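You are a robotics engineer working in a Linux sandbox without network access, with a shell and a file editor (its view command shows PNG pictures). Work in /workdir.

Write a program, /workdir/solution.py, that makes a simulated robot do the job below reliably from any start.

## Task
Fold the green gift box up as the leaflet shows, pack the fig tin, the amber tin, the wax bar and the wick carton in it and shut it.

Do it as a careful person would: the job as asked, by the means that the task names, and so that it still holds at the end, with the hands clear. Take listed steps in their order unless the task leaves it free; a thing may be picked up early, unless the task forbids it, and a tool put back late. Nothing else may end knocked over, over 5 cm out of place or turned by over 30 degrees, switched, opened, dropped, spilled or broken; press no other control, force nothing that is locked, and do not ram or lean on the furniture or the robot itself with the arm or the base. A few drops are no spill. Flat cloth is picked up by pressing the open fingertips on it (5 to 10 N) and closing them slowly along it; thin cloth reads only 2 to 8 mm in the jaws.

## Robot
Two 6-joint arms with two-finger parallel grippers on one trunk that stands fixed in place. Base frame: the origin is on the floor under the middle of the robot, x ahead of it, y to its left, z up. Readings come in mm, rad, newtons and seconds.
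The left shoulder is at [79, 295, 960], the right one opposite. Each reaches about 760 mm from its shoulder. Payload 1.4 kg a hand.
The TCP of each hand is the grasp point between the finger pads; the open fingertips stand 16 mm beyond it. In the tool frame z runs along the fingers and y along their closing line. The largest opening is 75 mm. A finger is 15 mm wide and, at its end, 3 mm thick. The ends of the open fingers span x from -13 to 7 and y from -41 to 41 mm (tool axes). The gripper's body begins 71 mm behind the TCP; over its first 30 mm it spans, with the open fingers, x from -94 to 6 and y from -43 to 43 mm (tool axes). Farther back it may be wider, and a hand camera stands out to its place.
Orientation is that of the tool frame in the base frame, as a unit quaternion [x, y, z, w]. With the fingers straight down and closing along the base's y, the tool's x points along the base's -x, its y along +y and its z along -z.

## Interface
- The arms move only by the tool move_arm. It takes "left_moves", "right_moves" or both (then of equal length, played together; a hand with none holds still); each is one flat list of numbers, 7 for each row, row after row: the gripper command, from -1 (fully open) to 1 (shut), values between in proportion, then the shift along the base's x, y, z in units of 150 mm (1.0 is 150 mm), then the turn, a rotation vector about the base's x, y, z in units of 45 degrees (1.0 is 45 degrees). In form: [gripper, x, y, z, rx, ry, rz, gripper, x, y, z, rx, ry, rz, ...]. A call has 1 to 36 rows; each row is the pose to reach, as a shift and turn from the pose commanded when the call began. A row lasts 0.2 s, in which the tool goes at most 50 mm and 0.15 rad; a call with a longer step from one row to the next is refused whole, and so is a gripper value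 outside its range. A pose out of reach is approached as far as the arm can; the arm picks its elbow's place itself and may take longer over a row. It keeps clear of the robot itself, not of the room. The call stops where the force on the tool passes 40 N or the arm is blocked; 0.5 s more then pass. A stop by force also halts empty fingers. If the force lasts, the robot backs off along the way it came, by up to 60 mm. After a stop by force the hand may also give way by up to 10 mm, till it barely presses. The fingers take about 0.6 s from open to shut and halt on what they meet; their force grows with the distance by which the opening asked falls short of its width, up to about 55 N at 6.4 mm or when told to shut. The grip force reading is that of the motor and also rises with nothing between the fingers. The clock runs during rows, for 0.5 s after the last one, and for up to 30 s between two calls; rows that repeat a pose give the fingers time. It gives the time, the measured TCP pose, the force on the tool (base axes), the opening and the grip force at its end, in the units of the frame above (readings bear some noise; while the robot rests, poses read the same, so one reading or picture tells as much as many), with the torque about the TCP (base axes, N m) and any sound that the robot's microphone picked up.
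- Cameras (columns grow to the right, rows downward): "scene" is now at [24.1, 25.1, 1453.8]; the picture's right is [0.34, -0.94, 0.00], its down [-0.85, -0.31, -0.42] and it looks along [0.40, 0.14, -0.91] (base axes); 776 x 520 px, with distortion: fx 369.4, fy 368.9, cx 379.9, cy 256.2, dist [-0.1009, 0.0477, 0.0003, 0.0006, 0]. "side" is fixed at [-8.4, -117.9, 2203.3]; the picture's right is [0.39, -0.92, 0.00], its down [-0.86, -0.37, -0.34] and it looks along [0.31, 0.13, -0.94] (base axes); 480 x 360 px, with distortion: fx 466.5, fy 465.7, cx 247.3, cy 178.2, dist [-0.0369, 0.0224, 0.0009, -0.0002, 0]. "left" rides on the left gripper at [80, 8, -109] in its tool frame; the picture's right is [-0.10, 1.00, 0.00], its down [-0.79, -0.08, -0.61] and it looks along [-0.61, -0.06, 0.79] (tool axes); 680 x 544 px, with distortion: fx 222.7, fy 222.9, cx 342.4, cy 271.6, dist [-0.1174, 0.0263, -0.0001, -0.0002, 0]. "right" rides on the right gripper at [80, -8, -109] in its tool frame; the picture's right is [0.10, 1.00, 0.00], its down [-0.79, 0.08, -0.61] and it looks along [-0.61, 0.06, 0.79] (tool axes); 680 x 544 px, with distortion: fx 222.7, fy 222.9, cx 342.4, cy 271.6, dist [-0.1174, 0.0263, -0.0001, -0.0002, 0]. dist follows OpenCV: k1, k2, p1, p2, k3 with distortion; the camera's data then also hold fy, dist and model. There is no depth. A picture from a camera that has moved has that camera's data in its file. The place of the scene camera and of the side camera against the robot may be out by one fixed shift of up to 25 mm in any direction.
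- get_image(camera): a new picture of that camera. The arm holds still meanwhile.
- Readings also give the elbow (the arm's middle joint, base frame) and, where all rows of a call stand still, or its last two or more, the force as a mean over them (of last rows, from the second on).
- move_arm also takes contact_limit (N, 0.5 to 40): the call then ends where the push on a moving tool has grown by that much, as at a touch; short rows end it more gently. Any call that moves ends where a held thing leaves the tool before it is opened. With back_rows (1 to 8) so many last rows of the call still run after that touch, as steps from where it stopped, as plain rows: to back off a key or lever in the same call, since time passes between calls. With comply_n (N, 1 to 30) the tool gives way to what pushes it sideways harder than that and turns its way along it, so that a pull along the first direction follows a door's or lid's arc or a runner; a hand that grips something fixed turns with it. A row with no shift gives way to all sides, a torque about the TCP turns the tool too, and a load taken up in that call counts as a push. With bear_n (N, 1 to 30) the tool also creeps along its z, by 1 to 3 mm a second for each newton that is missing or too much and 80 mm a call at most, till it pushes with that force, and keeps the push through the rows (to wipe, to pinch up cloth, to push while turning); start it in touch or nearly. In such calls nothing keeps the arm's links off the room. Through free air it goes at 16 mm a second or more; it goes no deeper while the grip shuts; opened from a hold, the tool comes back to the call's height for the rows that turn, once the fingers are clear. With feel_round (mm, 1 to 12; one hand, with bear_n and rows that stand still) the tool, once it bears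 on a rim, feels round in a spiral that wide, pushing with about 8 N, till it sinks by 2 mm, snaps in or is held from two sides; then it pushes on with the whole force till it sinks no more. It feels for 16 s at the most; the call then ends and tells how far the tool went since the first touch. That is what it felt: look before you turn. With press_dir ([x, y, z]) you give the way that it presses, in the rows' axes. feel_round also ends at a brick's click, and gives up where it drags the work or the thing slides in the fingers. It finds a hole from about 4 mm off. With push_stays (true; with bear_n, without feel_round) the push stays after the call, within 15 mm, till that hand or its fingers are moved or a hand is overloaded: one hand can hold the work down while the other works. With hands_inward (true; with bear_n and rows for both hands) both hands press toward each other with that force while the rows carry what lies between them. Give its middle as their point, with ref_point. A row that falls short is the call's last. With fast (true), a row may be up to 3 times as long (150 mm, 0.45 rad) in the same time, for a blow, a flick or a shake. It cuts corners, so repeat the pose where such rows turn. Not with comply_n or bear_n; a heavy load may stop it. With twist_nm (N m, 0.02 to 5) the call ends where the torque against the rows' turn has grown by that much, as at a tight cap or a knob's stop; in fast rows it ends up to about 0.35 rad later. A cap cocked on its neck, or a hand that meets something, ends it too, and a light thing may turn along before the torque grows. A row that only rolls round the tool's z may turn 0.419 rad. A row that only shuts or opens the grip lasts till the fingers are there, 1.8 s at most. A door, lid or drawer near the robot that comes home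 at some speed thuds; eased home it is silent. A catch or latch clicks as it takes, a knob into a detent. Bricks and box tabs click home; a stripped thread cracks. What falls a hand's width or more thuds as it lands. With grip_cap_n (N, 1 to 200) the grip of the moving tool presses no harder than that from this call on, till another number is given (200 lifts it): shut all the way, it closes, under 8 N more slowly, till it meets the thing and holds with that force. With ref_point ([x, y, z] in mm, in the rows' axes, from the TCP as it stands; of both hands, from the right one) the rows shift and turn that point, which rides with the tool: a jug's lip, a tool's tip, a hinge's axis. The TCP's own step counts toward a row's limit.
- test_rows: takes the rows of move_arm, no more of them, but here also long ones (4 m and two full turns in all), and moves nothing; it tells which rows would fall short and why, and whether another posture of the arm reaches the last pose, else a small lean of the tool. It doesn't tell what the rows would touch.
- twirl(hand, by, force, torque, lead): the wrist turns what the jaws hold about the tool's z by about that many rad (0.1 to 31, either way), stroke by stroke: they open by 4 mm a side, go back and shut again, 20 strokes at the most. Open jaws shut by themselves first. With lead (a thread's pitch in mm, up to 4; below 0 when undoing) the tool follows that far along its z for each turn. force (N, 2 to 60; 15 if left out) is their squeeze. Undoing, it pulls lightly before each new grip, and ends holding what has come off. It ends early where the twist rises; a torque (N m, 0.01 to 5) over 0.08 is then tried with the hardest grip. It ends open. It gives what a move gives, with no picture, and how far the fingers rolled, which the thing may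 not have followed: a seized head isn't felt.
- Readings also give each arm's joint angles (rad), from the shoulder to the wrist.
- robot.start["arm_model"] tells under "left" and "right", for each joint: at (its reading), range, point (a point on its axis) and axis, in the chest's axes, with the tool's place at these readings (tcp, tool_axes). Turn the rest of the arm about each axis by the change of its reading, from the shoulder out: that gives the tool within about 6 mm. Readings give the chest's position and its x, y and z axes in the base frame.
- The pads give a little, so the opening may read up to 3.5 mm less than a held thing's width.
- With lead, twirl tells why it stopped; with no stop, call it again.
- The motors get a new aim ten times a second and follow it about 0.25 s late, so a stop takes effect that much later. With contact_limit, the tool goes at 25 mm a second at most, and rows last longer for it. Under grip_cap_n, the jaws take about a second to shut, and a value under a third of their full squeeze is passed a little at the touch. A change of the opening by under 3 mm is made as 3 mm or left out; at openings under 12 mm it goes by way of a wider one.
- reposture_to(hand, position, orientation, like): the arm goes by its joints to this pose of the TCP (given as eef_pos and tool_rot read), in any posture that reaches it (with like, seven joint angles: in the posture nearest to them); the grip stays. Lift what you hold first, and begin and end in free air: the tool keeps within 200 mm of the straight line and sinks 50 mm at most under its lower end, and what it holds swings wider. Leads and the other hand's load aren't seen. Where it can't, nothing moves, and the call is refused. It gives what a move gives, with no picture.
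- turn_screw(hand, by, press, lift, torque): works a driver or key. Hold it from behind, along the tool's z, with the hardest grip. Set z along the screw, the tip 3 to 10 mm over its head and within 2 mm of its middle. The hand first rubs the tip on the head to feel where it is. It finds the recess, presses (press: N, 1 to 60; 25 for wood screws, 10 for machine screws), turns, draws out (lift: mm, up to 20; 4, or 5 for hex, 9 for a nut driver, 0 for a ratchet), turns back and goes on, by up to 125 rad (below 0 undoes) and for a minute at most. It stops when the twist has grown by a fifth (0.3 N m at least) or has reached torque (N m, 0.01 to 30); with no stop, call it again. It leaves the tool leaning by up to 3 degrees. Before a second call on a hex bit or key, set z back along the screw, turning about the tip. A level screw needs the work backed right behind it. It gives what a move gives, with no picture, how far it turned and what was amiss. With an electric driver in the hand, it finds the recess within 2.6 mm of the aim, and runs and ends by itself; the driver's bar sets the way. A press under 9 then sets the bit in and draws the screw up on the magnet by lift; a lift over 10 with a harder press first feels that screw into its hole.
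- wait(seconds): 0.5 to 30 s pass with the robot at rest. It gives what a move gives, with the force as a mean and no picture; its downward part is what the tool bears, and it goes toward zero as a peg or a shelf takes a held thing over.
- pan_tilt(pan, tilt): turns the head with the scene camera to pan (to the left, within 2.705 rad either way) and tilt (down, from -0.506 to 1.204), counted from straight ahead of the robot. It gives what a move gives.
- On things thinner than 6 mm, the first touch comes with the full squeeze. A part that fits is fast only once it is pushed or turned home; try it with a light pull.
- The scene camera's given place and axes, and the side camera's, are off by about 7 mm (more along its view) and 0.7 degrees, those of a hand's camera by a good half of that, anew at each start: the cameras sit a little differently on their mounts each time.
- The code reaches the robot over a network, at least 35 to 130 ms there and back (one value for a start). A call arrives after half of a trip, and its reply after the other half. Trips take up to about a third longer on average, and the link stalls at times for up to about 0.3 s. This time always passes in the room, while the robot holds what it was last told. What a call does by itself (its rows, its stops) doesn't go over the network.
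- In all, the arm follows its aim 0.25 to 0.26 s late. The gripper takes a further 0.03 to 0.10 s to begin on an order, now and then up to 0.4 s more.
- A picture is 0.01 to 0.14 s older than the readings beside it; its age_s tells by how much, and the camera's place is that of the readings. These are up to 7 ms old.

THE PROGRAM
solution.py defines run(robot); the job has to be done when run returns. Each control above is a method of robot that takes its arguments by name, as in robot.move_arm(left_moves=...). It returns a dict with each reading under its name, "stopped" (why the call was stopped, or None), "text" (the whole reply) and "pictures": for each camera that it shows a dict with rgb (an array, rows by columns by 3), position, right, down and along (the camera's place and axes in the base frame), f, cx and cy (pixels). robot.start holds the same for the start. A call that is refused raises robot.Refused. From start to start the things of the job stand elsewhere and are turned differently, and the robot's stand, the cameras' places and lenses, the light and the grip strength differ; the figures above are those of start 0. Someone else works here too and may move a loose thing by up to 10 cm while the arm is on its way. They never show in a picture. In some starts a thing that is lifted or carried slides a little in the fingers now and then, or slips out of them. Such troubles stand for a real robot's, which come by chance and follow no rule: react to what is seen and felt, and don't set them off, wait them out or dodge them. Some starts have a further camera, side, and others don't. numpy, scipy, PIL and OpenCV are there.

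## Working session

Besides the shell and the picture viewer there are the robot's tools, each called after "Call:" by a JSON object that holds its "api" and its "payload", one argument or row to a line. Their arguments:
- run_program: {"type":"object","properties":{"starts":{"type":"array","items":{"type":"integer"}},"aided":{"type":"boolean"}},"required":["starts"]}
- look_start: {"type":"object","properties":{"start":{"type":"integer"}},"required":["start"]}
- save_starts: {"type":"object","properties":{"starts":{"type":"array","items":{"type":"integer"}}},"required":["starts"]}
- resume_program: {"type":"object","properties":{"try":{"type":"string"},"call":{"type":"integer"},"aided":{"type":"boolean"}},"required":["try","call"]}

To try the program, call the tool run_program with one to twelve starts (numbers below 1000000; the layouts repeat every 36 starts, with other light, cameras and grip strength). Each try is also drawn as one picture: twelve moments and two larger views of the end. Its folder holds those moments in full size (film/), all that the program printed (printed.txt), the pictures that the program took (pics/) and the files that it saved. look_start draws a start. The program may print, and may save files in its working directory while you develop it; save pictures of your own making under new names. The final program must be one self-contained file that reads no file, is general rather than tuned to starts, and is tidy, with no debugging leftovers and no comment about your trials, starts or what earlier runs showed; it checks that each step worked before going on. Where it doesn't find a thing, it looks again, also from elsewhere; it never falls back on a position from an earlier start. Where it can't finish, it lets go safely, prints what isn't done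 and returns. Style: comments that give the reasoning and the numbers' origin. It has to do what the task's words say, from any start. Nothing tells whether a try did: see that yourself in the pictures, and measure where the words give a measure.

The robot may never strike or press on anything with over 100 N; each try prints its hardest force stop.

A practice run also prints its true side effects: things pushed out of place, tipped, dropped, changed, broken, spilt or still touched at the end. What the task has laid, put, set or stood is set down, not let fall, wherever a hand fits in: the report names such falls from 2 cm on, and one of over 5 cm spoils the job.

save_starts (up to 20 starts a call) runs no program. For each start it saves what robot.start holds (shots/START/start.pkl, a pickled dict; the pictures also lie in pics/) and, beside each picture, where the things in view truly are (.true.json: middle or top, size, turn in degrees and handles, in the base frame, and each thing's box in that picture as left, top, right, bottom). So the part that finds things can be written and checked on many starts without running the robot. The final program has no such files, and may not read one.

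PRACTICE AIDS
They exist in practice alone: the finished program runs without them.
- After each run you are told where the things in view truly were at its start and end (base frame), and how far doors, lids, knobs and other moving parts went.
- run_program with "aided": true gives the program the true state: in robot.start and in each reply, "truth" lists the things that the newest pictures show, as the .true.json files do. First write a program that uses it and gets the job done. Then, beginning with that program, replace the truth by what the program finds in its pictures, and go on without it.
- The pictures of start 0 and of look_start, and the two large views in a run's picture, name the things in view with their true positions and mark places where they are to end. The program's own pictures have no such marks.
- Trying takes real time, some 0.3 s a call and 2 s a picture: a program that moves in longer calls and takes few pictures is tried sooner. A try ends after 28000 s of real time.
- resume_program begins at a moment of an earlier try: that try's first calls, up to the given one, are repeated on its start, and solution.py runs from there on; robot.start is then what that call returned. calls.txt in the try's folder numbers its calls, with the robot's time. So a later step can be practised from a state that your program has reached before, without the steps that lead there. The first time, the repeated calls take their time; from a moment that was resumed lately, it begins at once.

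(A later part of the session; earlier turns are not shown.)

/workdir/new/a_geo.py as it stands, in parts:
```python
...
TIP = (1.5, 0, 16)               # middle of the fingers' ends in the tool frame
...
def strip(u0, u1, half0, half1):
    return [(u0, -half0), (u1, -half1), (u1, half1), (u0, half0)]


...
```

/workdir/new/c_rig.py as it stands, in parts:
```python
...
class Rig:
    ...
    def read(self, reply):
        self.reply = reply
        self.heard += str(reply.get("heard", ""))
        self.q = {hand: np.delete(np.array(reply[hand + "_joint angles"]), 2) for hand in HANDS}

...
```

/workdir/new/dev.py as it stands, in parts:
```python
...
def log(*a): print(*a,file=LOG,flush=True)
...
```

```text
truly, at the start (base frame, mm): green gift box middle [343.0, 89.0, 741.0], turned -107.0 degrees; fig tin middle [240.0, -102.0, 749.0], turned -173.0 degrees; green gift box inside top [344.0, 89.0, 742.0], turned -107.0 degrees; amber tin middle [400.0, -124.0, 749.0], turned 41.0 degrees; wax bar middle [311.0, 317.0, 749.0], turned -139.0 degrees; wick carton middle [405.0, 367.0, 749.0], turned -107.0 degrees; green gift box right side middle [311.0, -17.0, 741.0], turned to 0.0 degrees (shut 90.0, open 0.0); green gift box right front ear middle [223.0, 10.0, 741.0], turned to -0.0 degrees (shut 90.0, open 0.0); green gift box left front ear middle [287.0, 221.0, 741.0], turned to -0.0 degrees (shut 90.0, open 0.0); green gift box left side middle [375.0, 195.0, 741.0], turned to -0.0 degrees (shut 90.0, open 0.0); green gift box right back ear middle [397.0, -42.0, 741.0], turned to 0.0 degrees (shut 90.0, open 0.0); green gift box front wall middle [257.0, 115.0, 741.0], turned to -0.0 degrees (shut 90.0, open 0.0); green gift box wall top middle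 [231.0, 123.0, 741.0], turned to -0.0 degrees (shut 90.0, open 0.0); green gift box inner wall middle [205.0, 131.0, 741.0], turned to -0.0 degrees (shut 90.0, open 0.0); green gift box back wall middle [429.0, 64.0, 741.0], turned to -0.0 degrees (shut 90.0, open 0.0); green gift box left back ear middle [460.0, 169.0, 741.0], turned to 0.0 degrees (shut 90.0, open 0.0)
truly, at the end (base frame, mm): green gift box middle [311.0, 105.0, 741.0], turned -170.0 degrees; fig tin middle [266.0, 131.0, 752.0], turned 127.0 degrees; green gift box inside top [311.0, 103.0, 742.0], turned -170.0 degrees; wax bar middle [359.0, 114.0, 751.0], turned 100.0 degrees; wick carton middle [318.0, 104.0, 751.0], turned 99.0 degrees; green gift box wall top middle [301.0, 167.0, 790.0], turned to 87.5 degrees (shut 90.0, open 0.0); green gift box left front ear middle [357.0, 176.0, 766.0], turned to 89.6 degrees (shut 90.0, open 0.0); green gift box lid flap middle [302.0, 160.0, 782.0], turned to 91.2 degrees (shut 90.0, open 0.0); green gift box front wall middle [300.0, 170.0, 766.0], turned to 89.4 degrees (shut 90.0, open 0.0); green gift box inner wall middle [301.0, 164.0, 766.0], turned to 91.7 degrees (shut 90.0, open 0.0); green gift box left lid wing middle [391.0, 116.0, 778.0], turned to 94.3 degrees (shut 90.0, open 0.0); green gift box lid middle [312.0, 98.0, 796.0], turned to 87.0 degrees (shut 90.0, open 0.0); green gift box left side middle [397.0, 119.0, 766.0], turned to 89.2 degrees (shut 90.0, open 0.0); green gift box right front ear middle [245.0, 158.0, 765.0], turned to 89.6 degrees (shut 90.0, open 0.0); green gift box right lid wing middle [232.0, 89.0, 778.0], turned to 94.1 degrees (shut 90.0, open 0.0); green gift box left back ear middle [381.0, 53.0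, 766.0], turned to 89.4 degrees (shut 90.0, open 0.0)
truly, parts that move: green gift box right side turns from 90 (shut) to 0 (open) degrees: 0 at the start, 0 to 152.6 on the way, 91.5 at the end; green gift box right front ear turns from 90 (shut) to 0 (open) degrees: -0 at the start, -44.4 to 172 on the way, 89.6 at the end; green gift box left front ear turns from 90 (shut) to 0 (open) degrees: -0 at the start, -60.9 to 172 on the way, 89.6 at the end; green gift box left side turns from 90 (shut) to 0 (open) degrees: -0 at the start, -0 to 157.4 on the way, 89.2 at the end; green gift box right back ear turns from 90 (shut) to 0 (open) degrees: 0 at the start, -44.4 to 170.4 on the way, 90 at the end; green gift box front wall turns from 90 (shut) to 0 (open) degrees: -0 at the start, -0 to 90.6 on the way, 89.4 at the end; green gift box wall top turns from 90 (shut) to 0 (open) degrees: -0 at the start, -0 to 96.5 on the way, 87.5 at the end; green gift box inner wall turns from 90 (shut) to 0 (open) degrees: -0 at the start, -0 to 102 on the way, 91.7 at the end
fold and lock the front wall: stopped in row 3 (left hand): the force on the tool passed its limit at 52 N (the readings are from after the stop); the commanded pose is now the measured one

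start 33: the program ran to its end; ended at 678 s after 352 calls; force stops 0; side effects: none; picture: runs/115_start33/film.png
truly, at the start (base frame, mm): green gift box middle [365.0, 79.0, 741.0], turned -102.0 degrees; fig tin middle [279.0, -136.0, 749.0], turned -155.0 degrees; green gift box inside top [366.0, 79.0, 742.0], turned -102.0 degrees; amber tin middle [416.0, -173.0, 749.0], turned -18.0 degrees; wax bar middle [393.0, 361.0, 749.0], turned -48.0 degrees; wick carton middle [209.0, 342.0, 749.0], turned -98.0 degrees; green gift box right front ear middle [252.0, -10.0, 741.0], turned to -0.0 degrees (shut 90.0, open 0.0); green gift box right side middle [342.0, -29.0, 741.0], turned to -0.0 degrees (shut 90.0, open 0.0); green gift box left front ear middle [298.0, 206.0, 741.0], turned to -0.0 degrees (shut 90.0, open 0.0); green gift box front wall middle [277.0, 97.0, 741.0], turned to -0.0 degrees (shut 90.0, open 0.0); green gift box wall top middle [250.0, 103.0, 741.0], turned to -0.0 degrees (shut 90.0, open 0.0); green gift box left side middle [388.0, 187.0, 741.0], turned to -0.0 degrees (shut 90.0, open 0.0); green gift box inner wall middle [224.0, 109.0, 741.0], turned to -0.0 degrees (shut 90.0, open 0.0); green gift box right back ear middle [430.0, -48.0, 741.0], turned to 0.0 degrees (shut 90.0, open 0.0); green gift box back wall middle [453.0, 60.0, 741.0], turned to -0.0 degrees (shut 90.0, open 0.0); green gift box left back ear middle [475.0, 168.0, 741.0], turned to 0.0 degrees (shut 90.0, open 0.0)
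truly, at the end (base frame, mm): green gift box middle [307.0, 73.0, 741.0], turned -174.0 degrees; fig tin middle [263.0, 91.0, 752.0], turned 169.0 degrees; green gift box inside top [307.0, 71.0, 742.0], turned -174.0 degrees; amber tin middle [267.0, 35.0, 752.0], turned 5.0 degrees; wax bar middle [355.0, 79.0, 751.0], turned -84.0 degrees; wick carton middle [209.0, 342.0, 749.0], turned -98.0 degrees; green gift box left side middle [393.0, 82.0, 766.0], turned to 89.1 degrees (shut 90.0, open 0.0); green gift box left front ear middle [357.0, 141.0, 766.0], turned to 89.6 degrees (shut 90.0, open 0.0); green gift box wall top middle [300.0, 136.0, 790.0], turned to 89.1 degrees (shut 90.0, open 0.0); green gift box left back ear middle [373.0, 17.0, 766.0], turned to 90.6 degrees (shut 90.0, open 0.0); green gift box inner wall middle [301.0, 132.0, 766.0], turned to 90.0 degrees (shut 90.0, open 0.0); green gift box front wall middle [300.0, 138.0, 766.0], turned to 89.4 degrees (shut 90.0, open 0.0); green gift box back wall middle [316.0, -15.0, 749.0], turned to 19.5 degrees (shut 90.0, open 0.0); green gift box lid flap middle [330.0, -158.0, 818.0], turned to 54.7 degrees (shut 90.0, open 0.0); green gift box right front ear middle [243.0, 130.0, 766.0], turned to 89.6 degrees (shut 90.0, open 0.0); green gift box right back ear middle [254.0, 5.0, 766.0], turned to 90.5 degrees (shut 90.0, open 0.0)
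truly, parts that move: green gift box right front ear turns from 90 (shut) to 0 (open) degrees: -0 at the start, -72.9 to 172 on the way, 89.6 at the end; green gift box right side turns from 90 (shut) to 0 (open) degrees: -0 at the start, -0 to 160.4 on the way, 89.4 at the end; green gift box left front ear turns from 90 (shut) to 0 (open) degrees: -0 at the start, -58.4 to 172 on the way, 89.6 at the end; green gift box front wall turns from 90 (shut) to 0 (open) degrees: -0 at the start, -0 to 90.6 on the way, 89.4 at the end; green gift box wall top turns from 90 (shut) to 0 (open) degrees: -0 at the start, -0 to 100.4 on the way, 89.1 at the end; green gift box left side turns from 90 (shut) to 0 (open) degrees: -0 at the start, -0 to 156.7 on the way, 89.1 at the end; green gift box inner wall turns from 90 (shut) to 0 (open) degrees: -0 at the start, -0 to 103.2 on the way, 90 at the end; green gift box right back ear turns from 90 (shut) to 0 (open) degrees: 0 at the start, -72.8 to 170.4 on the way, 90.5 at the end

start 34: the program ran to its end; ended at 918 s after 474 calls; force stops 0; side effects: none; picture: runs/115_start34/film.png
truly, at the start (base frame, mm): green gift box middle [458.0, -110.0, 741.0], turned -166.0 degrees; fig tin middle [257.0, -336.0, 749.0], turned 17.0 degrees; green gift box inside top [459.0, -112.0, 742.0], turned -166.0 degrees; amber tin middle [258.0, -132.0, 749.0], turned 160.0 degrees; wax bar middle [351.0, 177.0, 749.0], turned -89.0 degrees; wick carton middle [291.0, 57.0, 749.0], turned -150.0 degrees; green gift box right back ear middle [373.0, -224.0, 741.0], turned to 0.0 degrees (shut 90.0, open 0.0); green gift box inner wall middle [423.0, 29.0, 741.0], turned to -0.0 degrees (shut 90.0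, open 0.0); green gift box right side middle [351.0, -137.0, 741.0], turned to -0.0 degrees (shut 90.0, open 0.0); green gift box right lid wing middle [404.0, -308.0, 741.0], turned to 0.0 degrees (shut 90.0, open 0.0); green gift box right front ear middle [329.0, -48.0, 741.0], turned to -0.0 degrees (shut 90.0, open 0.0); green gift box wall top middle [430.0, 3.0, 741.0], turned to -0.0 degrees (shut 90.0, open 0.0); green gift box front wall middle [436.0, -23.0, 741.0], turned to -0.0 degrees (shut 90.0, open 0.0); green gift box back wall middle [480.0, -198.0, 741.0], turned to -0.0 degrees (shut 90.0, open 0.0); green gift box lid middle [501.0, -281.0, 741.0], turned to -0.0 degrees (shut 90.0, open 0.0); green gift box left front ear middle [543.0, 6.0, 741.0], turned to -0.0 degrees (shut 90.0, open 0.0)
truly, at the end (base frame, mm): green gift box middle [344.0, 20.0, 741.0], turned -178.0 degrees; fig tin middle [303.0, 45.0, 752.0], turned 27.0 degrees; green gift box inside top [344.0, 19.0, 742.0], turned -178.0 degrees; amber tin middle [303.0, -12.0, 752.0], turned 28.0 degrees; wax bar middle [391.0, 21.0, 751.0], turned 91.0 degrees; wick carton middle [348.0, 16.0, 751.0], turned -88.0 degrees; green gift box wall top middle [343.0, 83.0, 790.0], turned to 89.8 degrees (shut 90.0, open 0.0); green gift box front wall middle [343.0, 86.0, 766.0], turned to 89.4 degrees (shut 90.0, open 0.0); green gift box inner wall middle [343.0, 80.0, 766.0], turned to 89.3 degrees (shut 90.0, open 0.0); green gift box lid flap middle [343.0, 76.0, 766.0], turned to 85.9 degrees (shut 90.0, open 0.0); green gift box left front ear middle [400.0, 84.0, 766.0], turned to 89.6 degrees (shut 90.0, open 0.0); green gift box right front ear middle [286.0, 81.0,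 765.0], turned to 89.6 degrees (shut 90.0, open 0.0); green gift box back wall middle [346.0, -47.0, 766.0], turned to 87.6 degrees (shut 90.0, open 0.0); green gift box left back ear middle [406.0, -41.0, 766.0], turned to 89.7 degrees (shut 90.0, open 0.0); green gift box right back ear middle [287.0, -44.0, 765.0], turned to 90.0 degrees (shut 90.0, open 0.0); green gift box lid middle [344.0, 14.0, 788.0], turned to 93.9 degrees (shut 90.0, open 0.0)
truly, parts that move: green gift box right back ear turns from 90 (shut) to 0 (open) degrees: 0 at the start, -19.1 to 172 on the way, 90 at the end; green gift box inner wall turns from 90 (shut) to 0 (open) degrees: -0 at the start, -0 to 98.7 on the way, 89.3 at the end; green gift box right side turns from 90 (shut) to 0 (open) degrees: -0 at the start, -0 to 147 on the way, 91.5 at the end; green gift box right lid wing turns from 90 (shut) to 0 (open) degrees: 0 at the start, 0 to 172 on the way, 94.8 at the end; green gift box right front ear turns from 90 (shut) to 0 (open) degrees: -0 at the start, -18.8 to 171.2 on the way, 89.6 at the end; green gift box wall top turns from 90 (shut) to 0 (open) degrees: -0 at the start, -0 to 99.2 on the way, 89.8 at the end; green gift box front wall turns from 90 (shut) to 0 (open) degrees: -0 at the start, -0 to 90.6 on the way, 89.4 at the end; green gift box back wall turns from 90 (shut) to 0 (open) degrees: -0 at the start, -0.5 to 90.6 on the way, 87.6 at the end
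fold the right side: the right side lies too flat for a finger to get under it
fold the right side: the right side lies too flat for a finger to get under it
put the wick carton aside: the wick carton is not where it was
pack the wax bar: stopped in row 6 (left hand): the held thing left the tool; the commanded pose is now the measured one

start 35: the program ran to its end; ended at 750 s after 396 calls; force stops 0; side effects: none; picture: runs/115_start35/film.png
truly, at the start (base frame, mm): green gift box middle [454.0, 89.0, 741.0], turned -120.0 degrees; fig tin middle [407.0, -217.0, 749.0], turned -63.0 degrees; green gift box inside top [455.0, 88.0, 742.0], turned -120.0 degrees; amber tin middle [541.0, -212.0, 749.0], turned 147.0 degrees; wax bar middle [539.0, 276.0, 749.0], turned -49.0 degrees; wick carton middle [439.0, 425.0, 749.0], turned 30.0 degrees; green gift box right side middle [398.0, -7.0, 741.0], turned to -0.0 degrees (shut 90.0, open 0.0); green gift box inner wall middle [329.0, 161.0, 741.0], turned to -0.0 degrees (shut 90.0, open 0.0); green gift box right front ear middle [319.0, 39.0, 741.0], turned to -0.0 degrees (shut 90.0, open 0.0); green gift box wall top middle [352.0, 147.0, 741.0], turned to -0.0 degrees (shut 90.0, open 0.0); green gift box front wall middle [376.0, 134.0, 741.0], turned to -0.0 degrees (shut 90.0, open 0.0); green gift box right back ear middle [476.0, -51.0, 741.0], turned to 0.0 degrees (shut 90.0, open 0.0); green gift box left front ear middle [429.0, 230.0, 741.0], turned to -0.0 degrees (shut 90.0, open 0.0); green gift box right lid wing middle [558.0, -87.0, 741.0], turned to 0.0 degrees (shut 90.0, open 0.0); green gift box back wall middle [532.0, 44.0, 741.0], turned to -0.0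 degrees (shut 90.0, open 0.0); green gift box left side middle [509.0, 185.0, 741.0], turned to -0.0 degrees (shut 90.0, open 0.0)
truly, at the end (base frame, mm): green gift box middle [329.0, 44.0, 741.0], turned -166.0 degrees; fig tin middle [281.0, 55.0, 752.0], turned -35.0 degrees; green gift box inside top [329.0, 43.0, 742.0], turned -166.0 degrees; amber tin middle [295.0, 2.0, 752.0], turned -124.0 degrees; wax bar middle [374.0, 54.0, 751.0], turned -75.0 degrees; wick carton middle [333.0, 43.0, 751.0], turned -76.0 degrees; green gift box wall top middle [313.0, 105.0, 790.0], turned to 88.4 degrees (shut 90.0, open 0.0); green gift box left front ear middle [369.0, 119.0, 766.0], turned to 89.6 degrees (shut 90.0, open 0.0); green gift box front wall middle [313.0, 108.0, 766.0], turned to 89.4 degrees (shut 90.0, open 0.0); green gift box inner wall middle [314.0, 102.0, 766.0], turned to 90.7 degrees (shut 90.0, open 0.0); green gift box lid flap middle [315.0, 98.0, 766.0], turned to 85.8 degrees (shut 90.0, open 0.0); green gift box right front ear middle [258.0, 91.0, 766.0], turned to 89.6 degrees (shut 90.0, open 0.0); green gift box left side middle [412.0, 65.0, 766.0], turned to 89.6 degrees (shut 90.0, open 0.0); green gift box left lid wing middle [407.0, 60.0, 770.0], turned to 96.2 degrees (shut 90.0, open 0.0); green gift box lid middle [330.0, 38.0, 788.0], turned to 94.0 degrees (shut 90.0, open 0.0); green gift box back wall middle [345.0, -21.0, 766.0], turned to 87.7 degrees (shut 90.0, open 0.0)
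truly, parts that move: green gift box right side turns from 90 (shut) to 0 (open) degrees: -0 at the start, -0 to 160 on the way, 89.6 at the end; green gift box inner wall turns from 90 (shut) to 0 (open) degrees: -0 at the start, -0 to 107.2 on the way, 90.7 at the end; green gift box right front ear turns from 90 (shut) to 0 (open) degrees: -0 at the start, -71.1 to 172 on the way, 89.6 at the end; green gift box wall top turns from 90 (shut) to 0 (open) degrees: -0 at the start, -0 to 100.1 on the way, 88.4 at the end; green gift box front wall turns from 90 (shut) to 0 (open) degrees: -0 at the start, -0 to 90.6 on the way, 89.4 at the end; green gift box right back ear turns from 90 (shut) to 0 (open) degrees: 0 at the start, -71.1 to 172 on the way, 90.7 at the end; green gift box left front ear turns from 90 (shut) to 0 (open) degrees: -0 at the start, -32.7 to 171 on the way, 89.6 at the end; green gift box right lid wing turns from 90 (shut) to 0 (open) degrees: 0 at the start, -0.3 to 172 on the way, 94.4 at the end
```

```bash
cd /workdir; ./R 115 330; L() { awk "/$2/,/$3/" runs/$1*/log.txt | sed "s/ w0.0 g[34].//; s/^ \. //; s/\['stops so far[^']*'\]//" | cut -c1-${4:-125}; }; awk '/TRY pack the wax/,/END/' runs/115_start33/log.txt | tail -8 | cut -c1-200; grep PLAN runs/115_start3[023]/log.txt | cut -c1-400
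```

```text
== runs/115_start24 END OK
FINAL iw=92 wt=88 fw=89 bw=88 lw=95 l=94 rw=93 f=86 [-26 -41 11] [32 -44 11] [2 47 10] [0 5 10] calls 393 1421s
== runs/115_start25 END OK
FINAL wt=90 iw=90 fw=89 bw=88 lw=96 rw=92 l=94 f=86 [-23 -43 11] [32 -44 11] [1 48 10] [1 6 10] calls 381 1365s
== runs/115_start26 END OK
FINAL fw=89 wt=89 iw=90 bw=88 rw=93 lw=95 l=94 f=85 [-21 -43 11] [35 -42 11] [1 49 10] [2 6 10] calls 391 1410s
== runs/115_start27 END OK
BLOCKED the wick carton is not where it was; 
FINAL fw=89 wt=90 iw=89 bw=88 rw=94 l=94 lw=96 f=85 [-27 -43 11] [29 -43 11] [0 48 10] [-1 5 10] calls 389 1375s
== runs/115_start28 END OK
BLOCKED stopped in row 2 (right hand): the force on the tool passed it; TRY fold and lock the front wall 1 call 179; BLOCKED the fig tin is not where it was; TRY pack the fig tin 1 call 313; 
FINAL lw=95 bw=88 fw=89 wt=89 iw=90 l=94 f=85 rw=93 [-26 -41 11] [32 -41 11] [2 48 10] [1 5 10] calls 401 1437s
== runs/115_start29 END OK
BLOCKED the left side lies too flat for a finger to get under it; TRY fold the left side 1 call 72; BLOCKED stopped in row 8 (left hand): the force on the tool passed its; TRY fold the left side 2 call 80; BLOCKED stopped in row 4 (left hand): the force on the tool passed its; TRY fold and lock the front wall 1 call 191; BLOCKED
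FINAL iw=92 wt=87 fw=89 bw=88 lw=95 l=94 rw=94 f=85 [-24 -43 11] [30 -43 11] [1 49 10] [3 6 10] calls 442 1579s
== runs/115_start30 END Unfinished could not fold and lock the front wall
TRY fold and lock the front wall 1 call 223; TRY fold and lock the front wall 2 call 261; TRY fold and lock the front wall 3 call 316; TRY fold and lock the front wall 4 call 371; TRY fold and lock the front wall 5 call 436; 
FINAL fw=14 wt=57 iw=64 bw=-0 rw=1 lw=1 l=0 f=0 [300 -103 8] [353 -37 8] [-290 -102 8] [-316 62 8] calls 492 1790s
== runs/115_start31 END OK
FINAL bw=88 fw=89 wt=90 rw=94 iw=90 l=95 lw=95 f=85 [-28 -41 11] [33 -42 11] [1 47 10] [2 5 10] calls 405 1456s
== runs/115_start32 END Unfinished could not shut the lid
BLOCKED stopped in row 3 (left hand): the force on the tool passed its; TRY fold and lock the front wall 1 call 221; TRY shut the lid 1 call 447; TRY shut the lid 2 call 452; TRY shut the lid 3 call 457; 
FINAL fw=89 wt=88 iw=92 bw=87 rw=94 l=87 lw=94 f=91 [-33 -40 11] [27 -40 11] [-1 49 10] [2 7 10] calls 463 1599s
== runs/115_start33 END Unfinished there is no place to put the wick carton out of the way
FINAL fw=89 wt=89 iw=90 bw=20 rw=95 lw=96 l=0 f=55 [-23 -42 11] [34 -44 11] [-1 48 10] [-278 -69 8] calls 352 1272s
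== runs/115_start34 END OK
BLOCKED the right side lies too flat for a finger to get under it; TRY fold the right side 1 call 50; BLOCKED the right side lies too flat for a finger to get under it; TRY fold the right side 2 call 67; BLOCKED the wick carton is not where it was; TRY put the wick carton aside 1 call 97; BLOCKED stopped in row 6 (left hand): th
FINAL iw=89 rw=95 wt=90 fw=89 bw=88 l=94 lw=96 f=86 [-26 -40 11] [31 -42 11] [1 47 10] [4 4 10] calls 474 1622s
== runs/115_start35 END OK
FINAL iw=91 wt=88 fw=89 rw=94 bw=88 lw=96 l=94 f=86 [-22 -44 11] [33 -43 11] [1 46 10] [2 4 10] calls 396 1398s
 . 347  l [-0 49 14] is [-2 48 11] F [1 2 0] w35.8 g10  
 . 348  l [-0 49 3] is [-2 48 4] F [-0 -0 4] w35.8 g10  
 . 349  l [-0 49 4] is [-2 48 4] F [0 -0 1] w41.6 g0  
 . 350  l [-0 49 70] is [-2 48 67] F [0 0 -2] w41.6 g0  
   sight 351 wax bar 0.91 [361 75 98] off [4 -11] z 751.0 tilt 0
  => pack the wax bar True | rfe=90 rs=89 lfe=90 fw=89 wt=89 ls=89 iw=90 rbe=90 bw=20 lbe=91 rw=95 lw=96 f=55
TRY pack the wick carton 0 call 351
END Unfinished there is no place to put the wick carton out of the way
runs/115_start30/log.txt:PLAN [168 -344] [560 216 -2] ('left', ('left', 0, 0), ('left', 0, 0, 0)) [354 99 -13]1.0 [400 -20   0]1.0 [400 -20   0]1.0 [400 -20   0]1.0 [400 -20   0]1.0 [400 -20   0]1.0 [380  40 -88]1.0 [380  40 -88]1.0 [ 370    0 -122]1.0 [350 -20 -48]1.0 [370   0 -88]1.0 [340  40 -76]1.0 [340  40 -76]1.0 [340  40 -76]1.0 [340  40 -76]1.0
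runs/115_start32/log.txt:PLAN [200 -308] [544 240 0] ('left', ('left', 0, 0), ('left', 0, 0, 0)) [348 81 -18]1.0 [400   0   0]1.0 [400   0   0]1.0 [400   0   0]1.0 [400   0   0]1.0 [400   0   0]1.0 [380  80 -88]1.0 [380  80 -88]1.0 [ 370    0 -122]1.0 [340   0 -48]1.0 [370   0 -88]1.0 [310  60 -82]1.0 [320  80 -82]1.0 [310  80 -82]1.0 [320 100 -82]1.0
runs/115_start33/log.txt:PLAN [148 -288] [520 268 8] ('left', ('left', 0, 0), ('left', 0, 0, 0)) [364 87 -10]1.0 [400   0   0]1.0 [400   0   0]1.0 [400   0   0]1.0 [400   0   0]1.0 [400   0   0]1.0 [380 100 -88]1.0 [380 100 -88]1.0 [ 370    0 -122]1.0 [320  20 -48]0.8 [370   0 -88]1.0 [310  40 -82]1.0 [310  80 -82]1.0 [310  80 -82]1.0 [310 120 -82]1.0
```

```bash
cd /workdir; cat > U <<'E'
#!/bin/sh
# U run from to [width]
awk "/$2/,/$3/" runs/$1*/log.txt | sed "s/ w0.0 g[34].//; s/^ \. //; s/\['stops so far[^']*'\]//" | grep -v "left the tool" | cut -c1-${4:-125}
E
chmod +x U; ./U 115_start32 "TRY pack the fig" "TRY pack the wax"; ./U 115_start30 "TRY fold and lock the front wall 0" "TRY fold and lock the front wall 1" | tail -32
```

```text
TRY pack the fig tin 0 call 358
359  r [375 176 55] is [375 175 55] F [-1 0 2] w72.1 g0  
   sight 360 fig tin 0.93 [544 -266 -0] off [-13 -16] z 749.0 tilt 0
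361  r [376 175 12] is [376 174 13] F [0 0 1] w72.1 g0  
362  r [376 175 3] is [376 175 4] F [-0 -0 1] w72.1 g0  
363  r [376 175 3] is [378 175 3] F [-0 -1 1] w48.2 g14  
364  r [-28 -40 70] is [-26 -43 65] F [-5 4 -1] w48.2 g13  
   look 365 r  113/145 [-0 1 -1] box [321 83] -82 off [9 -4 -2] -1.4  
   overhang [-5 1 -1] 0.91
366  r [-33 -40 14] is [-32 -42 14] F [1 -0 1] w48.2 g13  
367  r [-33 -40 3] is [-33 -42 14] F [2 -0 6] w48.2 g13  
368  r [-33 -40 4] is [-34 -41 14] F [1 -0 2] w54.0 g0  
369  r [-33 -40 70] is [-31 -42 66] F [0 -1 -2] w54.0 g0  
   sight 370 fig tin 0.93 [274 117 74] off [-2 7] z 752.0 tilt 0
  => pack the fig tin True | rs=92 rfe=90 lfe=90 ls=89 rbe=90 fw=89 wt=88 iw=91 bw=23 lbe=91 rw=94 lw=95 f=54
TRY pack the amber tin 0 call 370
371  r [340 -47 55] is [341 -48 54] F [-2 1 3] w72.1 g0  
   sight 372 amber tin 0.98 [320 -261 58] off [-12 -6] z 749.0 tilt 0
373  r [341 -46 12] is [341 -47 12] F [-0 0 1] w72.1 g0  
374  r [341 -46 3] is [341 -48 2] F [-0 0 2] w72.1 g0  
375  r [341 -46 3] is [341 -49 2] F [-0 -0 2] w48.3 g14  
376  r [29 -40 127] is [29 -43 126] F [3 -2 -1] w48.3 g14  
   look 377 r  177/182 [-0 0 0] box [321 83] -82 off [8 -5 -2] -1.4  
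   overhang [2 2 -3] 0.95
378  r [31 -40 14] is [33 -40 14] F [1 -2 1] w48.2 g13  
379  r [31 -40 3] is [31 -40 7] F [-0 -2 5] w48.2 g13  
380  r [31 -40 4] is [32 -40 7] F [-0 -0 1] w54.2 g0  
381  r [31 -40 70] is [33 -40 67] F [2 -2 -1] w54.2 g0  
   sight 382 amber tin 0.79 [283 57 197] off [-2 7] z 752.0 tilt 0
  => pack the amber tin True | rs=92 rfe=90 lfe=90 ls=89 rbe=90 fw=89 wt=88 iw=91 bw=23 lbe=91 rw=94 lw=95 f=54
TRY pack the wax bar 0 call 382
191  l [-59 -60 36] is [-61 -61 38] F [-4 3 8] w16.8 g7  lfe=90 wt=99
192  l [-59 -60 36] is [-62 -62 38] F [-4 1 7] w14.0 g12  iw=47
193  l [-52 -60 12] is [-54 -62 11] F [-3 -3 4] w27.6 g1  iw=54
194  l [-55 -50 11] is [-57 -61 9] F [-3 -4 3] w27.6 g1  iw=60
196  l [-59 -50 11] is [-61 -58 10] F [2 2 2] w18.8 g7  TIP [-48.7 3.5] [90.6 79.9 86.9]
198  l [-61 -50 14] is [-64 -54 8] F [2 2 -2] w12.8 g0  TIP [-58.2 3.3] [89.7 71.4 106.6] BOX[400 29 741 -90 0]
199  l [-64 -50 14] is [-65 -50 14] F [-3 -2 1] w12.8 g0  TIP [-58.1 3.3] [89.7 71.4 106.4]
200  l [-66 -50 14] is [-67 -50 14] F [-4 -4 0] w12.6 g2  TIP [-59.9 3.2] [89.9 71.5 108.5]
201  l [-66 -50 14] is [-68 -49 14] F [-5 -4 2] w13.2 g6  TIP [-60.0 3.2] [89.9 71.6 108.5]
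202  l [-66 -50 14] is [-68 -46 14] F [-4 -1 2] w14.2 g12  TIP [-60.1 3.2] [90.0 71.6 108.6] BOX[401 28 741 -92 0]
203  l [-67 -50 11] is [-67 -47 12] F [-2 4 8] w14.2 g12  TIP [-60.1 3.2] [90.0 71.6 108.6]
204  l [-67 -50 9] is [-67 -46 11] F [-3 2 13] w14.2 g12  TIP [-60.1 3.2] [90.0 71.6 108.6]
205  l [-67 -50 8] is [-67 -46 10] F [-2 3 17] w14.2 g12  TIP [-60.1 3.2] [90.0 71.6 108.6]
206  l [-67 -50 7] is [-67 -46 10] F [-1 1 8] w13.0 g6  TIP [-60.1 3.2] [89.9 71.5 108.7]
208  l [-65 -51 4] is [-67 -46 4] F [2 5 4] w12.0 g0  TIP [-59.8 3.2] [89.8 71.6 108.3]
209  l [-62 -51 4] is [-65 -47 4] F [2 4 2] w12.0 g0  TIP [-59.7 3.2] [89.8 71.6 108.2]
210  l [-58 -50 8] is [-59 -51 7] F [-3 -3 0] w20.2 g0  TIP [-57.1 3.4] [89.6 71.5 105.1]
211  l [-62 55 70] is [-64 55 66] F [2 5 0]  TIP [-56.7 3.4] [89.5 71.5 104.7]
   look 212 l  142/144 [2 -10 -1] box [392 38] -90 off [-9 10 -0] 1.7 fw=88(90) iw=99(105) wt=81(72) OFF
213  l [-61 55 50] is [-61 56 51] F [-2 -5 1]  TIP [-56.7 3.4] [89.5 71.7 104.4]
214  l [-61 55 50] is [-62 56 49] F [0 0 10]  TIP [-56.6 3.4] [89.5 72.0 104.0]
215  l [-61 55 50] is [-61 56 48] F [0 0 17]  TIP [-56.6 3.3] [89.5 72.4 103.6]
216  l [-61 55 50] is [-62 53 44] F [0 1 24]  TIP [-56.5 3.3] [89.5 72.6 103.3]
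217  l [-61 55 50] is [-62 52 42] F [-0 1 28]  TIP [-56.5 3.3] [89.4 72.8 103.1]
218  l [-61 55 90] is [-61 55 89] F [1 -1 -2]  TIP [-56.3 3.4] [89.4 71.9 103.8]
219  l [-187 -34 115] is [-187 -35 113] F [1 3 -1]  TIP [-56.1 3.4] [89.4 71.8 103.6]
220  r [22 -86 26] is [25 -86 23] F [-0 3 -1] w1.6 g60  TIP [-56.0 3.5] [89.4 71.8 103.5] BOX[400 30 742 -92 0]
221  r [22 -86 84] is [24 -88 81] F [0 0 -2] w39.6 g0  TIP [-56.0 3.5] [89.4 71.8 103.5]
222  r [262 -32 115] is [264 -36 114] F [-1 -4 0] w39.6 g0  TIP [-56.0 3.5] [89.4 71.8 103.5]
   look 223 s  383/404  box [392 37] -91 off [-8 7 -0] 1.5 fw=88(89) iw=90(104) wt=90(72) OFF
  => fold and lock the front wall False | ls=88 rfe=90 lfe=90 rs=90 lbe=91 fw=89 rbe=91 wt=72 iw=104
TRY fold and lock the front wall 1 call 223
```

```bash
cd /workdir; ./U 115_start31 "TRY fold and lock the front wall 0" "=> fold and lock" | tail -34 | head -26; echo; ./U 115_start30 "TRY fold and lock the front wall 1" "TRY fold and lock the front wall 2" | grep -v " r \["| head -30;  grep -E "=> fold and lock" runs/115_start30/log.txt
```

```text
187  l [-58 -60 38] is [-59 -63 42] F [-5 0 13] w24.1 g1  iw=22 wt=73
188  l [-58 -60 36] is [-58 -63 41] F [-6 1 15] w21.6 g8  
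190  l [-59 -60 36] is [-60 -62 40] F [-3 1 9] w16.4 g4  wt=98
192  l [-59 -60 36] is [-61 -62 40] F [-3 -0 9] w11.1 g57  iw=53 lfe=90 rfe=90 wt=100 BOX[382 90 741 -89 0]
193  l [-52 -60 12] is [-52 -60 11] F [-2 -2 4] w28.3 g1  
194  l [-55 -50 11] is [-54 -57 8] F [-2 -2 2] w28.3 g1  iw=72 lfe=92 rfe=92 wt=85
196  l [-59 -50 11] is [-62 -51 6] F [2 3 0] w19.1 g1  TIP [-51.2 3.7] [89.0 76.9 92.8] BOX[383 92 741 -89 0]
197  l [-61 -50 14] is [-64 -51 8] F [2 3 -2] w12.2 g0  TIP [-58.9 2.7] [90.3 76.3 102.7]
198  l [-64 -50 14] is [-65 -50 13] F [-2 -2 0] w12.2 g0  TIP [-58.9 2.6] [90.2 77.3 101.7]
199  l [-66 -50 14] is [-67 -50 14] F [-3 -3 1] w12.6 g2  TIP [-60.0 2.4] [90.2 79.1 101.2]
200  l [-66 -50 14] is [-68 -49 14] F [-1 0 1] w13.4 g7  TIP [-60.0 2.4] [90.5 79.6 100.8]
201  l [-66 -50 14] is [-68 -48 14] F [-1 5 1] w14.5 g13  TIP [-60.1 2.3] [90.5 80.0 100.5] BOX[385 90 741 -90 0]
202  l [-67 -50 11] is [-67 -47 13] F [-2 4 9] w14.5 g14  TIP [-60.0 2.3] [90.5 80.2 100.2]
203  l [-67 -50 9] is [-67 -47 12] F [-1 4 15] w14.5 g13  TIP [-60.1 2.3] [90.5 80.6 99.9]
204  l [-67 -50 8] is [-67 -48 10] F [-2 2 17] w14.5 g12  TIP [-60.0 2.2] [90.5 81.0 99.4]
205  l [-67 -50 7] is [-67 -47 10] F [-1 -1 8] w13.0 g5  TIP [-60.1 2.2] [90.5 81.5 99.0]
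207  l [-65 -51 4] is [-67 -48 4] F [1 4 4] w12.2 g0  TIP [-59.5 2.1] [90.4 82.3 97.5]
208  l [-62 -51 4] is [-66 -47 4] F [1 4 1] w12.2 g0  TIP [-58.9 2.1] [90.3 82.3 96.8]
209  l [-58 -50 8] is [-59 -50 7] F [-2 -2 0] w20.2 g0  TIP [-58.9 2.1] [90.3 82.3 96.8]
210  l [-62 55 70] is [-62 54 68] F [2 4 -0]  TIP [-58.9 2.1] [90.2 82.3 96.8]
   look 211 l  140/145 [3 -10 -1] box [386 97] -89 off [1 6 0] 1.3 wt=81(82) iw=99(97) fw=89(90) 
212  l [-61 55 50] is [-60 55 50] F [-0 -5 1]  TIP [-58.9 2.1] [90.1 82.5 96.6]
    SOUND 213 heard: click, click
213  l [-61 55 50] is [-61 54 49] F [-0 -1 9] ['heard: click, click'] TIP [-58.9 2.0] [90.1 83.2 95.9]
214  l [-61 55 50] is [-62 53 47] F [1 0 16]  TIP [-58.8 1.5] [90.1 88.7 90.4]
215  l [-61 55 50] is [-61 52 46] F [0 0 23]  TIP [-58.9 1.2] [90.2 91.1 88.1]

TRY fold and lock the front wall 1 call 223
224  l [-0 85 79] is [1 85 80] F [-2 -2 -0] w40.0 g0  TIP [-56.0 3.5] [89.4 71.8 103.5]
   look 225 l  217/242 [-1 -3 -1] box [393 37] -91 off [-7 7 -0] 1.3 iw=97(104) wt=82(72) OFF
226  l [0 86 21] is [-1 85 18] F [1 2 1] w40.0 g0  TIP [-56.0 3.5] [89.4 71.8 103.5]
227  l [0 86 21] is [-0 86 18] F [0 -0 1] w1.6 g60  fw=52 iw=64 ls=91 wt=54
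228  l [-7 73 21] is [-5 73 19] F [1 2 1] w1.6 g60  BOX[389 33 741 -89 0]
229  l [-0 86 79] is [-0 86 73] F [1 -0 -2] w39.6 g0  ls=88
   look 230 l  173/291 [0 1 0] box [379 40] -88 off [-10 7 -0] 1.1 fw=90(52) iw=97(64) wt=82(54) OFF
231  l [-185 -14 115] is [-184 -15 115] F [0 4 -0] w39.6 g0  
   look 233 r  200/245 [1 -1 1] box [379 41] -88 off [-10 8 -0] 0.8 fw=90(52) iw=97(64) wt=82(54) OFF
237  l [-62 20 75] is [-61 19 74] F [-3 -6 -1] w43.6 g0  
   look 238 l  117/180 [2 -2 1] box [382 43] -88 off [-7 6 -3] 1.6 tilt 1 fw=90(52) iw=97(63) wt=82(54) OFF
239  l [-62 -40 22] is [-71 6 37] F [-3 6 6] w43.8 g2  fw=24 iw=61 lfe=87 ls=91 wt=69 BOX[390 35 742 -89 0]
240  l [-55 -50 11] is [-77 1 30] F [-8 4 13] w28.8 g4  iw=52 wt=79
242  l [-59 -50 11] is [-56 -37 12] F [-1 2 3] w20.2 g0  fw=5 iw=94 lfe=89 ls=86 wt=84
243  l [-61 -50 14] is [-59 -46 8] F [2 5 1] w12.2 g0  fw=10 iw=100
244  l [-64 -50 14] is [-61 -54 11] F [-3 -1 1] w12.4 g0  fw=12
245  l [-66 -50 14] is [-63 -55 11] F [-4 -4 1] w12.4 g0  
246  l [-66 -50 14] is [-65 -54 12] F [-3 -3 1] w12.2 g0  
247  l [-66 -50 14] is [-67 -54 12] F [-1 1 1] w12.4 g1  
248  l [-67 -50 11] is [-67 -55 8] F [-0 1 6] w12.4 g1  fw=7
249  l [-67 -50 9] is [-66 -55 5] F [-1 -0 11] w12.6 g3  fw=0
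250  l [-67 -50 8] is [-65 -55 3] F [0 1 14] w12.6 g4  
251  l [-67 -50 7] is [-67 -54 4] F [1 1 8] w12.4 g0  
252  l [-65 -51 4] is [-65 -53 5] F [2 4 6] w12.4 g1  
253  l [-62 -51 4] is [-64 -54 6] F [0 3 4] w12.4 g1  
254  l [-58 -50 8] is [-57 -55 9] F [-3 -2 2] w20.4 g0  fw=10
255  l [-62 55 70] is [-59 50 65] F [3 5 0]  fw=15 iw=64 wt=57 BOX[392 36 743 -90 1]
   look 256 l  174/206 [2 -7 0] box [387 45] -89 off [-5 9 -2] 1.3 tilt 1 fw=40(15) iw=63(64) wt=34(57) OFF
257  l [-180 -24 136] is [-176 -28 133] F [0 3 0]  
  => fold and lock the front wall False | ls=88 rfe=90 lfe=90 rs=90 lbe=91 fw=89 rbe=91 wt=72 iw=104
  => fold and lock the front wall False | ls=86 rfe=89 lfe=89 rs=88 lbe=91 fw=15 rbe=91 wt=57 iw=64
  => fold and lock the front wall False | ls=86 rfe=90 lfe=90 rs=88 lbe=91 fw=14 rbe=91 wt=57 iw=64
  => fold and lock the front wall False | ls=86 rfe=91 lfe=91 rs=88 lbe=91 fw=14 rbe=91 wt=57 iw=64
  => fold and lock the front wall False | ls=86 rfe=91 lfe=91 rs=88 lbe=91 fw=14 rbe=91 wt=57 iw=64
  => fold and lock the front wall False | ls=85 rfe=91 lfe=91 rs=88 lbe=91 fw=14 rbe=91 wt=57 iw=64
```

```bash
cd /workdir; for s in 28 29 32; do echo == $s; ./U 115_start$s "TRY fold and lock the front wall 0" "BLOCKED" | tail -8; done
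```

```text
== 28
168  l [-59 -60 36] is [-59 -59 35] F [-1 -0 9] w15.4 g53  iw=47 lfe=90 rfe=90 BOX[383 17 741 -89 0]
169  l [-59 -60 36] is [-59 -59 36] F [-2 0 5] w14.3 g18  
170  l [-52 -60 12] is [-51 -60 11] F [-2 -2 3] w28.6 g1  iw=51
171  l [-55 -50 11] is [-54 -58 9] F [-2 -4 3] w28.0 g0  iw=56
173  l [-59 -50 11] is [-60 -56 9] F [3 1 1] w18.2 g4  TIP [-49.9 3.5] [89.8 79.5 88.7]
    STOP 174 row 2 (right hand): the force on the tool passed its limit 
174  l [-61 -50 14] is [-65 -59 10] F [-2 -2 1] w12.9 g0 ['stops so far: 1, the hardest at 40 N', 'stopped in row 2 (right ha
BLOCKED stopped in row 2 (right hand): the force on the tool passed its limit at 40 N (the readings are from after the stop);
== 29
182  r [26 -84 48] is [28 -84 47] F [-2 1 -1] w1.7 g51  BOX[381 19 762 -86 6]
183  l [-146 -60 4] is [-149 -56 -1] F [-7 -2 4]  
184  r [22 -84 26] is [28 -86 21] F [3 -4 12] w1.7 g51  fw=12 iw=6 wt=7 BOX[383 17 741 -87 0]
184  l [-140 -60 5] is [-144 -55 -0] F [-9 1 6]  
   look 185 l  235/250 [-3 -1 1] box [383 13] -87 off [-0 -4 -1] -0.5 fw=13(12) iw=6(6) wt=6(7) 
    STOP 186 row 4 (left hand): the force on the tool passed its limit a
186  l [-127 -60 3] is [-138 -53 3] F [-2 1 1] w0.0 g0 ['stops so far: 2, the hardest at 40 N', 'stopped in row 4 (left hand)
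BLOCKED stopped in row 4 (left hand): the force on the tool passed its limit at 40 N (the readings are from after the stop); 
== 32
211  l [-66 -50 14] is [-66 -50 14] F [-3 -4 1] w12.5 g2  TIP [-59.8 2.5] [90.0 79.0 101.1]
212  l [-66 -50 14] is [-65 -44 14] F [-3 -0 2] w10.4 g36  TIP [-60.0 2.5] [90.5 78.5 101.9] BOX[387 83 741 -89 0]
213  l [-66 -50 14] is [-63 -41 14] F [-3 6 2] w9.9 g34  TIP [-60.0 2.5] [90.5 78.4 102.0] BOX[388 81 742 -90 0]
214  l [-67 -50 11] is [-63 -41 13] F [-3 4 9] w9.9 g33  TIP [-60.0 2.5] [90.5 78.5 101.9]
215  l [-67 -50 9] is [-63 -41 13] F [-2 5 16] w9.8 g34  TIP [-60.0 2.5] [90.5 78.6 101.8]
    STOP 216 row 3 (left hand): the force on the tool passed its limit a
216  l [-67 -50 8] is [-64 -43 5] F [-1 6 18] w11.1 g5 ['stops so far: 1, the hardest at 52 N', 'stopped in row 3 (left hand)
BLOCKED stopped in row 3 (left hand): the force on the tool passed its limit at 52 N (the readings are from after the stop); 
```

```bash
cd /workdir; cat > tmp/t43.py <<'E'
import re,glob,sys
for f in sorted(sum((glob.glob(f'runs/{r}_*/log.txt') for r in sys.argv[1:]),[])):
    t=open(f).read()
    for m in re.finditer(r'TRY fold and lock the front wall (\d)(.*?)=> fold and lock the front wall (\w+)',t,re.S):
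        rows=re.findall(r' l \[(-\d+) -5[01] (\d+)\] is \[(-\d+) (-\d+) (-?\d+)\] F.*? w([\d.]+) g(\d+).*?TIP \[([-\d.]+) ([\d.]+)\] \[[\d.]+ ([\d.]+)',m[2])
        rows=[r for r in rows if float(r[5])<21]
        if rows: print(f[5:8],f[14:16].strip('/'),m[1],m[3][0],' '.join('%s/%s'%(r[7][2:],r[8]) for r in rows[:5]),'|',' '.join(r[4] for r in rows[:5]),'| g',max(int(r[6]) for r in rows),'wt',rows[0][9],rows[-1][9],'y',rows[min(5,len(rows)-1)][3])
E
python tmp/t43.py 112 114 115
```

```text
114 11 0 T 8.9/2.6 8.9/2.5 8.9/2.5 0.1/2.3 0.1/2.2 | 7 14 14 14 14 | g 12 wt 78.4 82.8 y -47
114 12 0 T 0.4/3.4 7.2/3.3 8.2/3.2 0.0/3.2 0.1/3.0 | 9 9 10 11 11 | g 36 wt 77.1 79.0 y -51
114 13 0 T 8.9/2.3 8.9/2.1 8.9/2.1 9.2/2.1 0.0/2.0 | 6 5 14 14 14 | g 17 wt 81.4 84.0 y -47
114 15 0 T 7.9/3.5 5.9/3.4 8.0/3.3 8.6/3.2 0.1/3.0 | 8 7 12 12 12 | g 14 wt 81.6 78.5 y -47
114 17 0 T 9.2/3.5 8.8/2.7 8.9/2.6 9.3/2.5 0.0/2.4 | 8 7 14 15 14 | g 16 wt 79.8 82.7 y -46
114 19 0 T 9.9/3.5 7.5/3.3 7.1/3.3 9.9/3.2 0.1/3.2 | 9 8 12 12 12 | g 11 wt 77.7 80.3 y -47
114 20 0 T 0.1/3.5 5.6/3.3 5.9/3.3 9.2/3.0 0.0/2.8 | 9 9 10 12 12 | g 11 wt 77.4 79.5 y -53
114 21 0 F 8.1/3.5 6.1/3.4 6.4/3.4 9.6/3.2 | 9 8 10 10 | g 9 wt 81.1 72.0 y -53
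114 21 1 F 1.0/4.2 5.6/3.4 7.6/3.3 9.2/3.2 0.0/3.2 | 7 6 11 12 12 | g 12 wt 69.8 71.6 y -49
114 21 2 T 2.4/3.8 6.2/3.4 6.6/3.3 9.6/3.2 0.1/3.2 | 7 7 10 11 12 | g 14 wt 73.6 75.2 y -49
114 22 0 T 1.2/3.7 8.7/3.3 7.5/3.3 9.6/3.2 0.1/3.2 | 7 7 13 13 13 | g 15 wt 75.5 77.9 y -49
114 23 0 T 8.6/3.3 6.7/3.3 6.6/3.3 8.1/3.3 8.1/3.2 | 9 6 11 11 12 | g 13 wt 70.6 78.8 y -46
115 24 0 T 9.5/3.6 5.4/3.3 5.5/3.4 0.0/3.1 0.0/3.1 | 5 6 6 7 7 | g 21 wt 77.9 80.7 y -42
115 25 0 T 8.9/2.8 8.8/2.6 8.9/2.5 8.9/2.4 0.0/2.4 | 5 5 13 14 14 | g 14 wt 76.6 83.2 y -47
115 26 0 T 7.6/3.5 8.9/2.4 8.9/2.4 9.5/2.3 0.1/2.1 | 7 5 13 14 14 | g 13 wt 82.5 82.8 y -47
115 27 0 T 9.0/2.5 8.9/2.3 8.8/2.3 9.3/2.2 0.1/2.1 | 6 7 13 13 13 | g 12 wt 79.8 83.0 y -45
115 28 0 F 9.9/3.5 8.9/2.3 | 9 10 | g 4 wt 79.5 81.3 y -59
115 28 1 T 8.9/2.0 8.9/2.0 8.9/2.1 9.7/1.9 0.0/1.9 | 6 5 12 13 13 | g 12 wt 83.3 84.3 y -44
115 29 1 T 9.4/3.5 6.1/3.3 6.5/3.3 8.9/3.1 0.1/2.9 | 9 10 10 13 13 | g 12 wt 78.9 78.9 y -49
115 30 0 F 8.7/3.5 8.2/3.3 8.1/3.3 9.9/3.2 0.0/3.2 | 10 8 14 14 14 | g 12 wt 79.9 71.5 y -46
115 31 0 T 1.2/3.7 8.9/2.7 8.9/2.6 0.0/2.4 0.0/2.4 | 6 8 13 14 14 | g 14 wt 76.9 82.3 y -48
115 32 0 F 8.9/2.6 8.9/2.5 8.9/2.5 9.8/2.5 0.0/2.5 | 6 7 13 14 14 | g 36 wt 78.3 80.1 y -41
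115 32 1 T 8.9/2.4 8.9/2.3 8.8/2.3 9.2/2.3 0.1/2.2 | 6 6 12 12 12 | g 13 wt 80.4 82.1 y -48
115 33 0 T 1.2/3.7 8.9/2.8 8.8/2.7 0.0/2.5 0.0/2.5 | 6 8 14 13 13 | g 13 wt 76.7 82.0 y -49
115 34 0 T 8.9/2.4 8.8/2.2 8.9/2.2 8.9/2.2 0.1/2.1 | 6 5 12 14 13 | g 13 wt 80.6 83.0 y -46
115 35 0 T 2.0/3.5 6.0/3.3 6.5/3.3 0.1/3.0 0.1/2.9 | 7 7 8 8 8 | g 13 wt 74.4 78.5 y -48
```

```bash
cd /workdir; sed -n 160,163p runs/115_start30/calls.txt | cut -c1-150; grep "TRY fold and lock the front wall 0" runs/115_start{30,24,35,29}/log.txt runs/114_start{21,23}/log.txt;  ./U 115_start30 "TRY fold and lock the front wall 2" "TRY fold and lock the front wall 3" | head -24
```

```text
160 330.1 s move_arm
161 331.3 s move_arm
162 331.3 s get_image
163 332.7 s move_arm
runs/115_start30/log.txt:TRY fold and lock the front wall 0 call 154
runs/115_start24/log.txt:TRY fold and lock the front wall 0 call 154
runs/115_start35/log.txt:TRY fold and lock the front wall 0 call 155
runs/115_start29/log.txt:TRY fold and lock the front wall 0 call 173
runs/114_start21/log.txt:TRY fold and lock the front wall 0 call 158
runs/114_start23/log.txt:TRY fold and lock the front wall 0 call 148
TRY fold and lock the front wall 2 call 261
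262  r [22 -88 84] is [22 -93 80] F [1 0 2] w39.6 g0  
   look 263 r  159/188 [1 1 -0] box [383 44] -90 off [-10 9 -0] 1.0 fw=21(15) iw=78(64) wt=42(57) OFF
264  r [22 -87 26] is [24 -92 24] F [-1 -1 1] w39.6 g0  
265  r [22 -87 26] is [24 -92 23] F [0 -1 2] w1.6 g60  rs=90 BOX[385 34 741 -92 0]
266  r [22 -84 26] is [21 -82 28] F [1 -5 2] w1.6 g61  BOX[394 36 744 -92 2]
267  l [-181 -60 25] is [-177 -66 21] F [1 -0 2]  
268  l [-177 -60 7] is [-172 -67 4] F [-1 -1 2]  
   look 269 l  201/233 [0 -4 -1] box [387 43] -92 off [-7 7 -3] -0.2 tilt 2 fw=21(15) iw=78(64) wt=42(57) OFF
270  r [22 -84 26] is [24 -85 21] F [0 -1 14] w1.6 g60  BOX[395 36 741 -92 0]
270  l [-140 -60 5] is [-134 -66 1] F [-0 -1 2]  
   look 271 l  204/240 [1 -0 1] box [386 45] -92 off [-9 9 -0] 0.4 fw=14(15) iw=79(64) wt=43(57) OFF
272  l [-128 -60 3] is [-117 -67 3] F [-1 4 -4]  
273  l [-117 -60 3] is [-112 -66 2] F [-0 0 -1]  
274  l [-107 -60 3] is [-107 -65 2] F [-7 2 1]  
275  l [-89 -60 27] is [-81 -65 26] F [-3 1 -3]  fw=62 iw=60 lfe=93 wt=52
276  l [-84 -60 33] is [-78 -65 30] F [-3 2 -5]  fw=68 lfe=95
277  l [-78 -60 35] is [-76 -65 30] F [-4 2 -3]  fw=71 lfe=97
278  l [-71 -60 36] is [-73 -65 30] F [-5 0 -2]  fw=76 iw=58 lfe=101 wt=50
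279  l [-67 -60 36] is [-67 -65 30] F [-4 2 -2]  fw=88 lfe=91
280  l [-67 -60 36] is [-67 -65 30] F [-3 -0 -2]  
281  l [-70 -60 60] is [-65 -66 56] F [-1 3 -1]  
282  l [-79 -60 65] is [-65 -68 69] F [1 -1 -2] w34.0 g0  fw=45 lfe=88 wt=54
283  l [-74 -60 60] is [-68 -67 63] F [0 -1 4] w38.8 g0  fw=40 iw=63 wt=58
```

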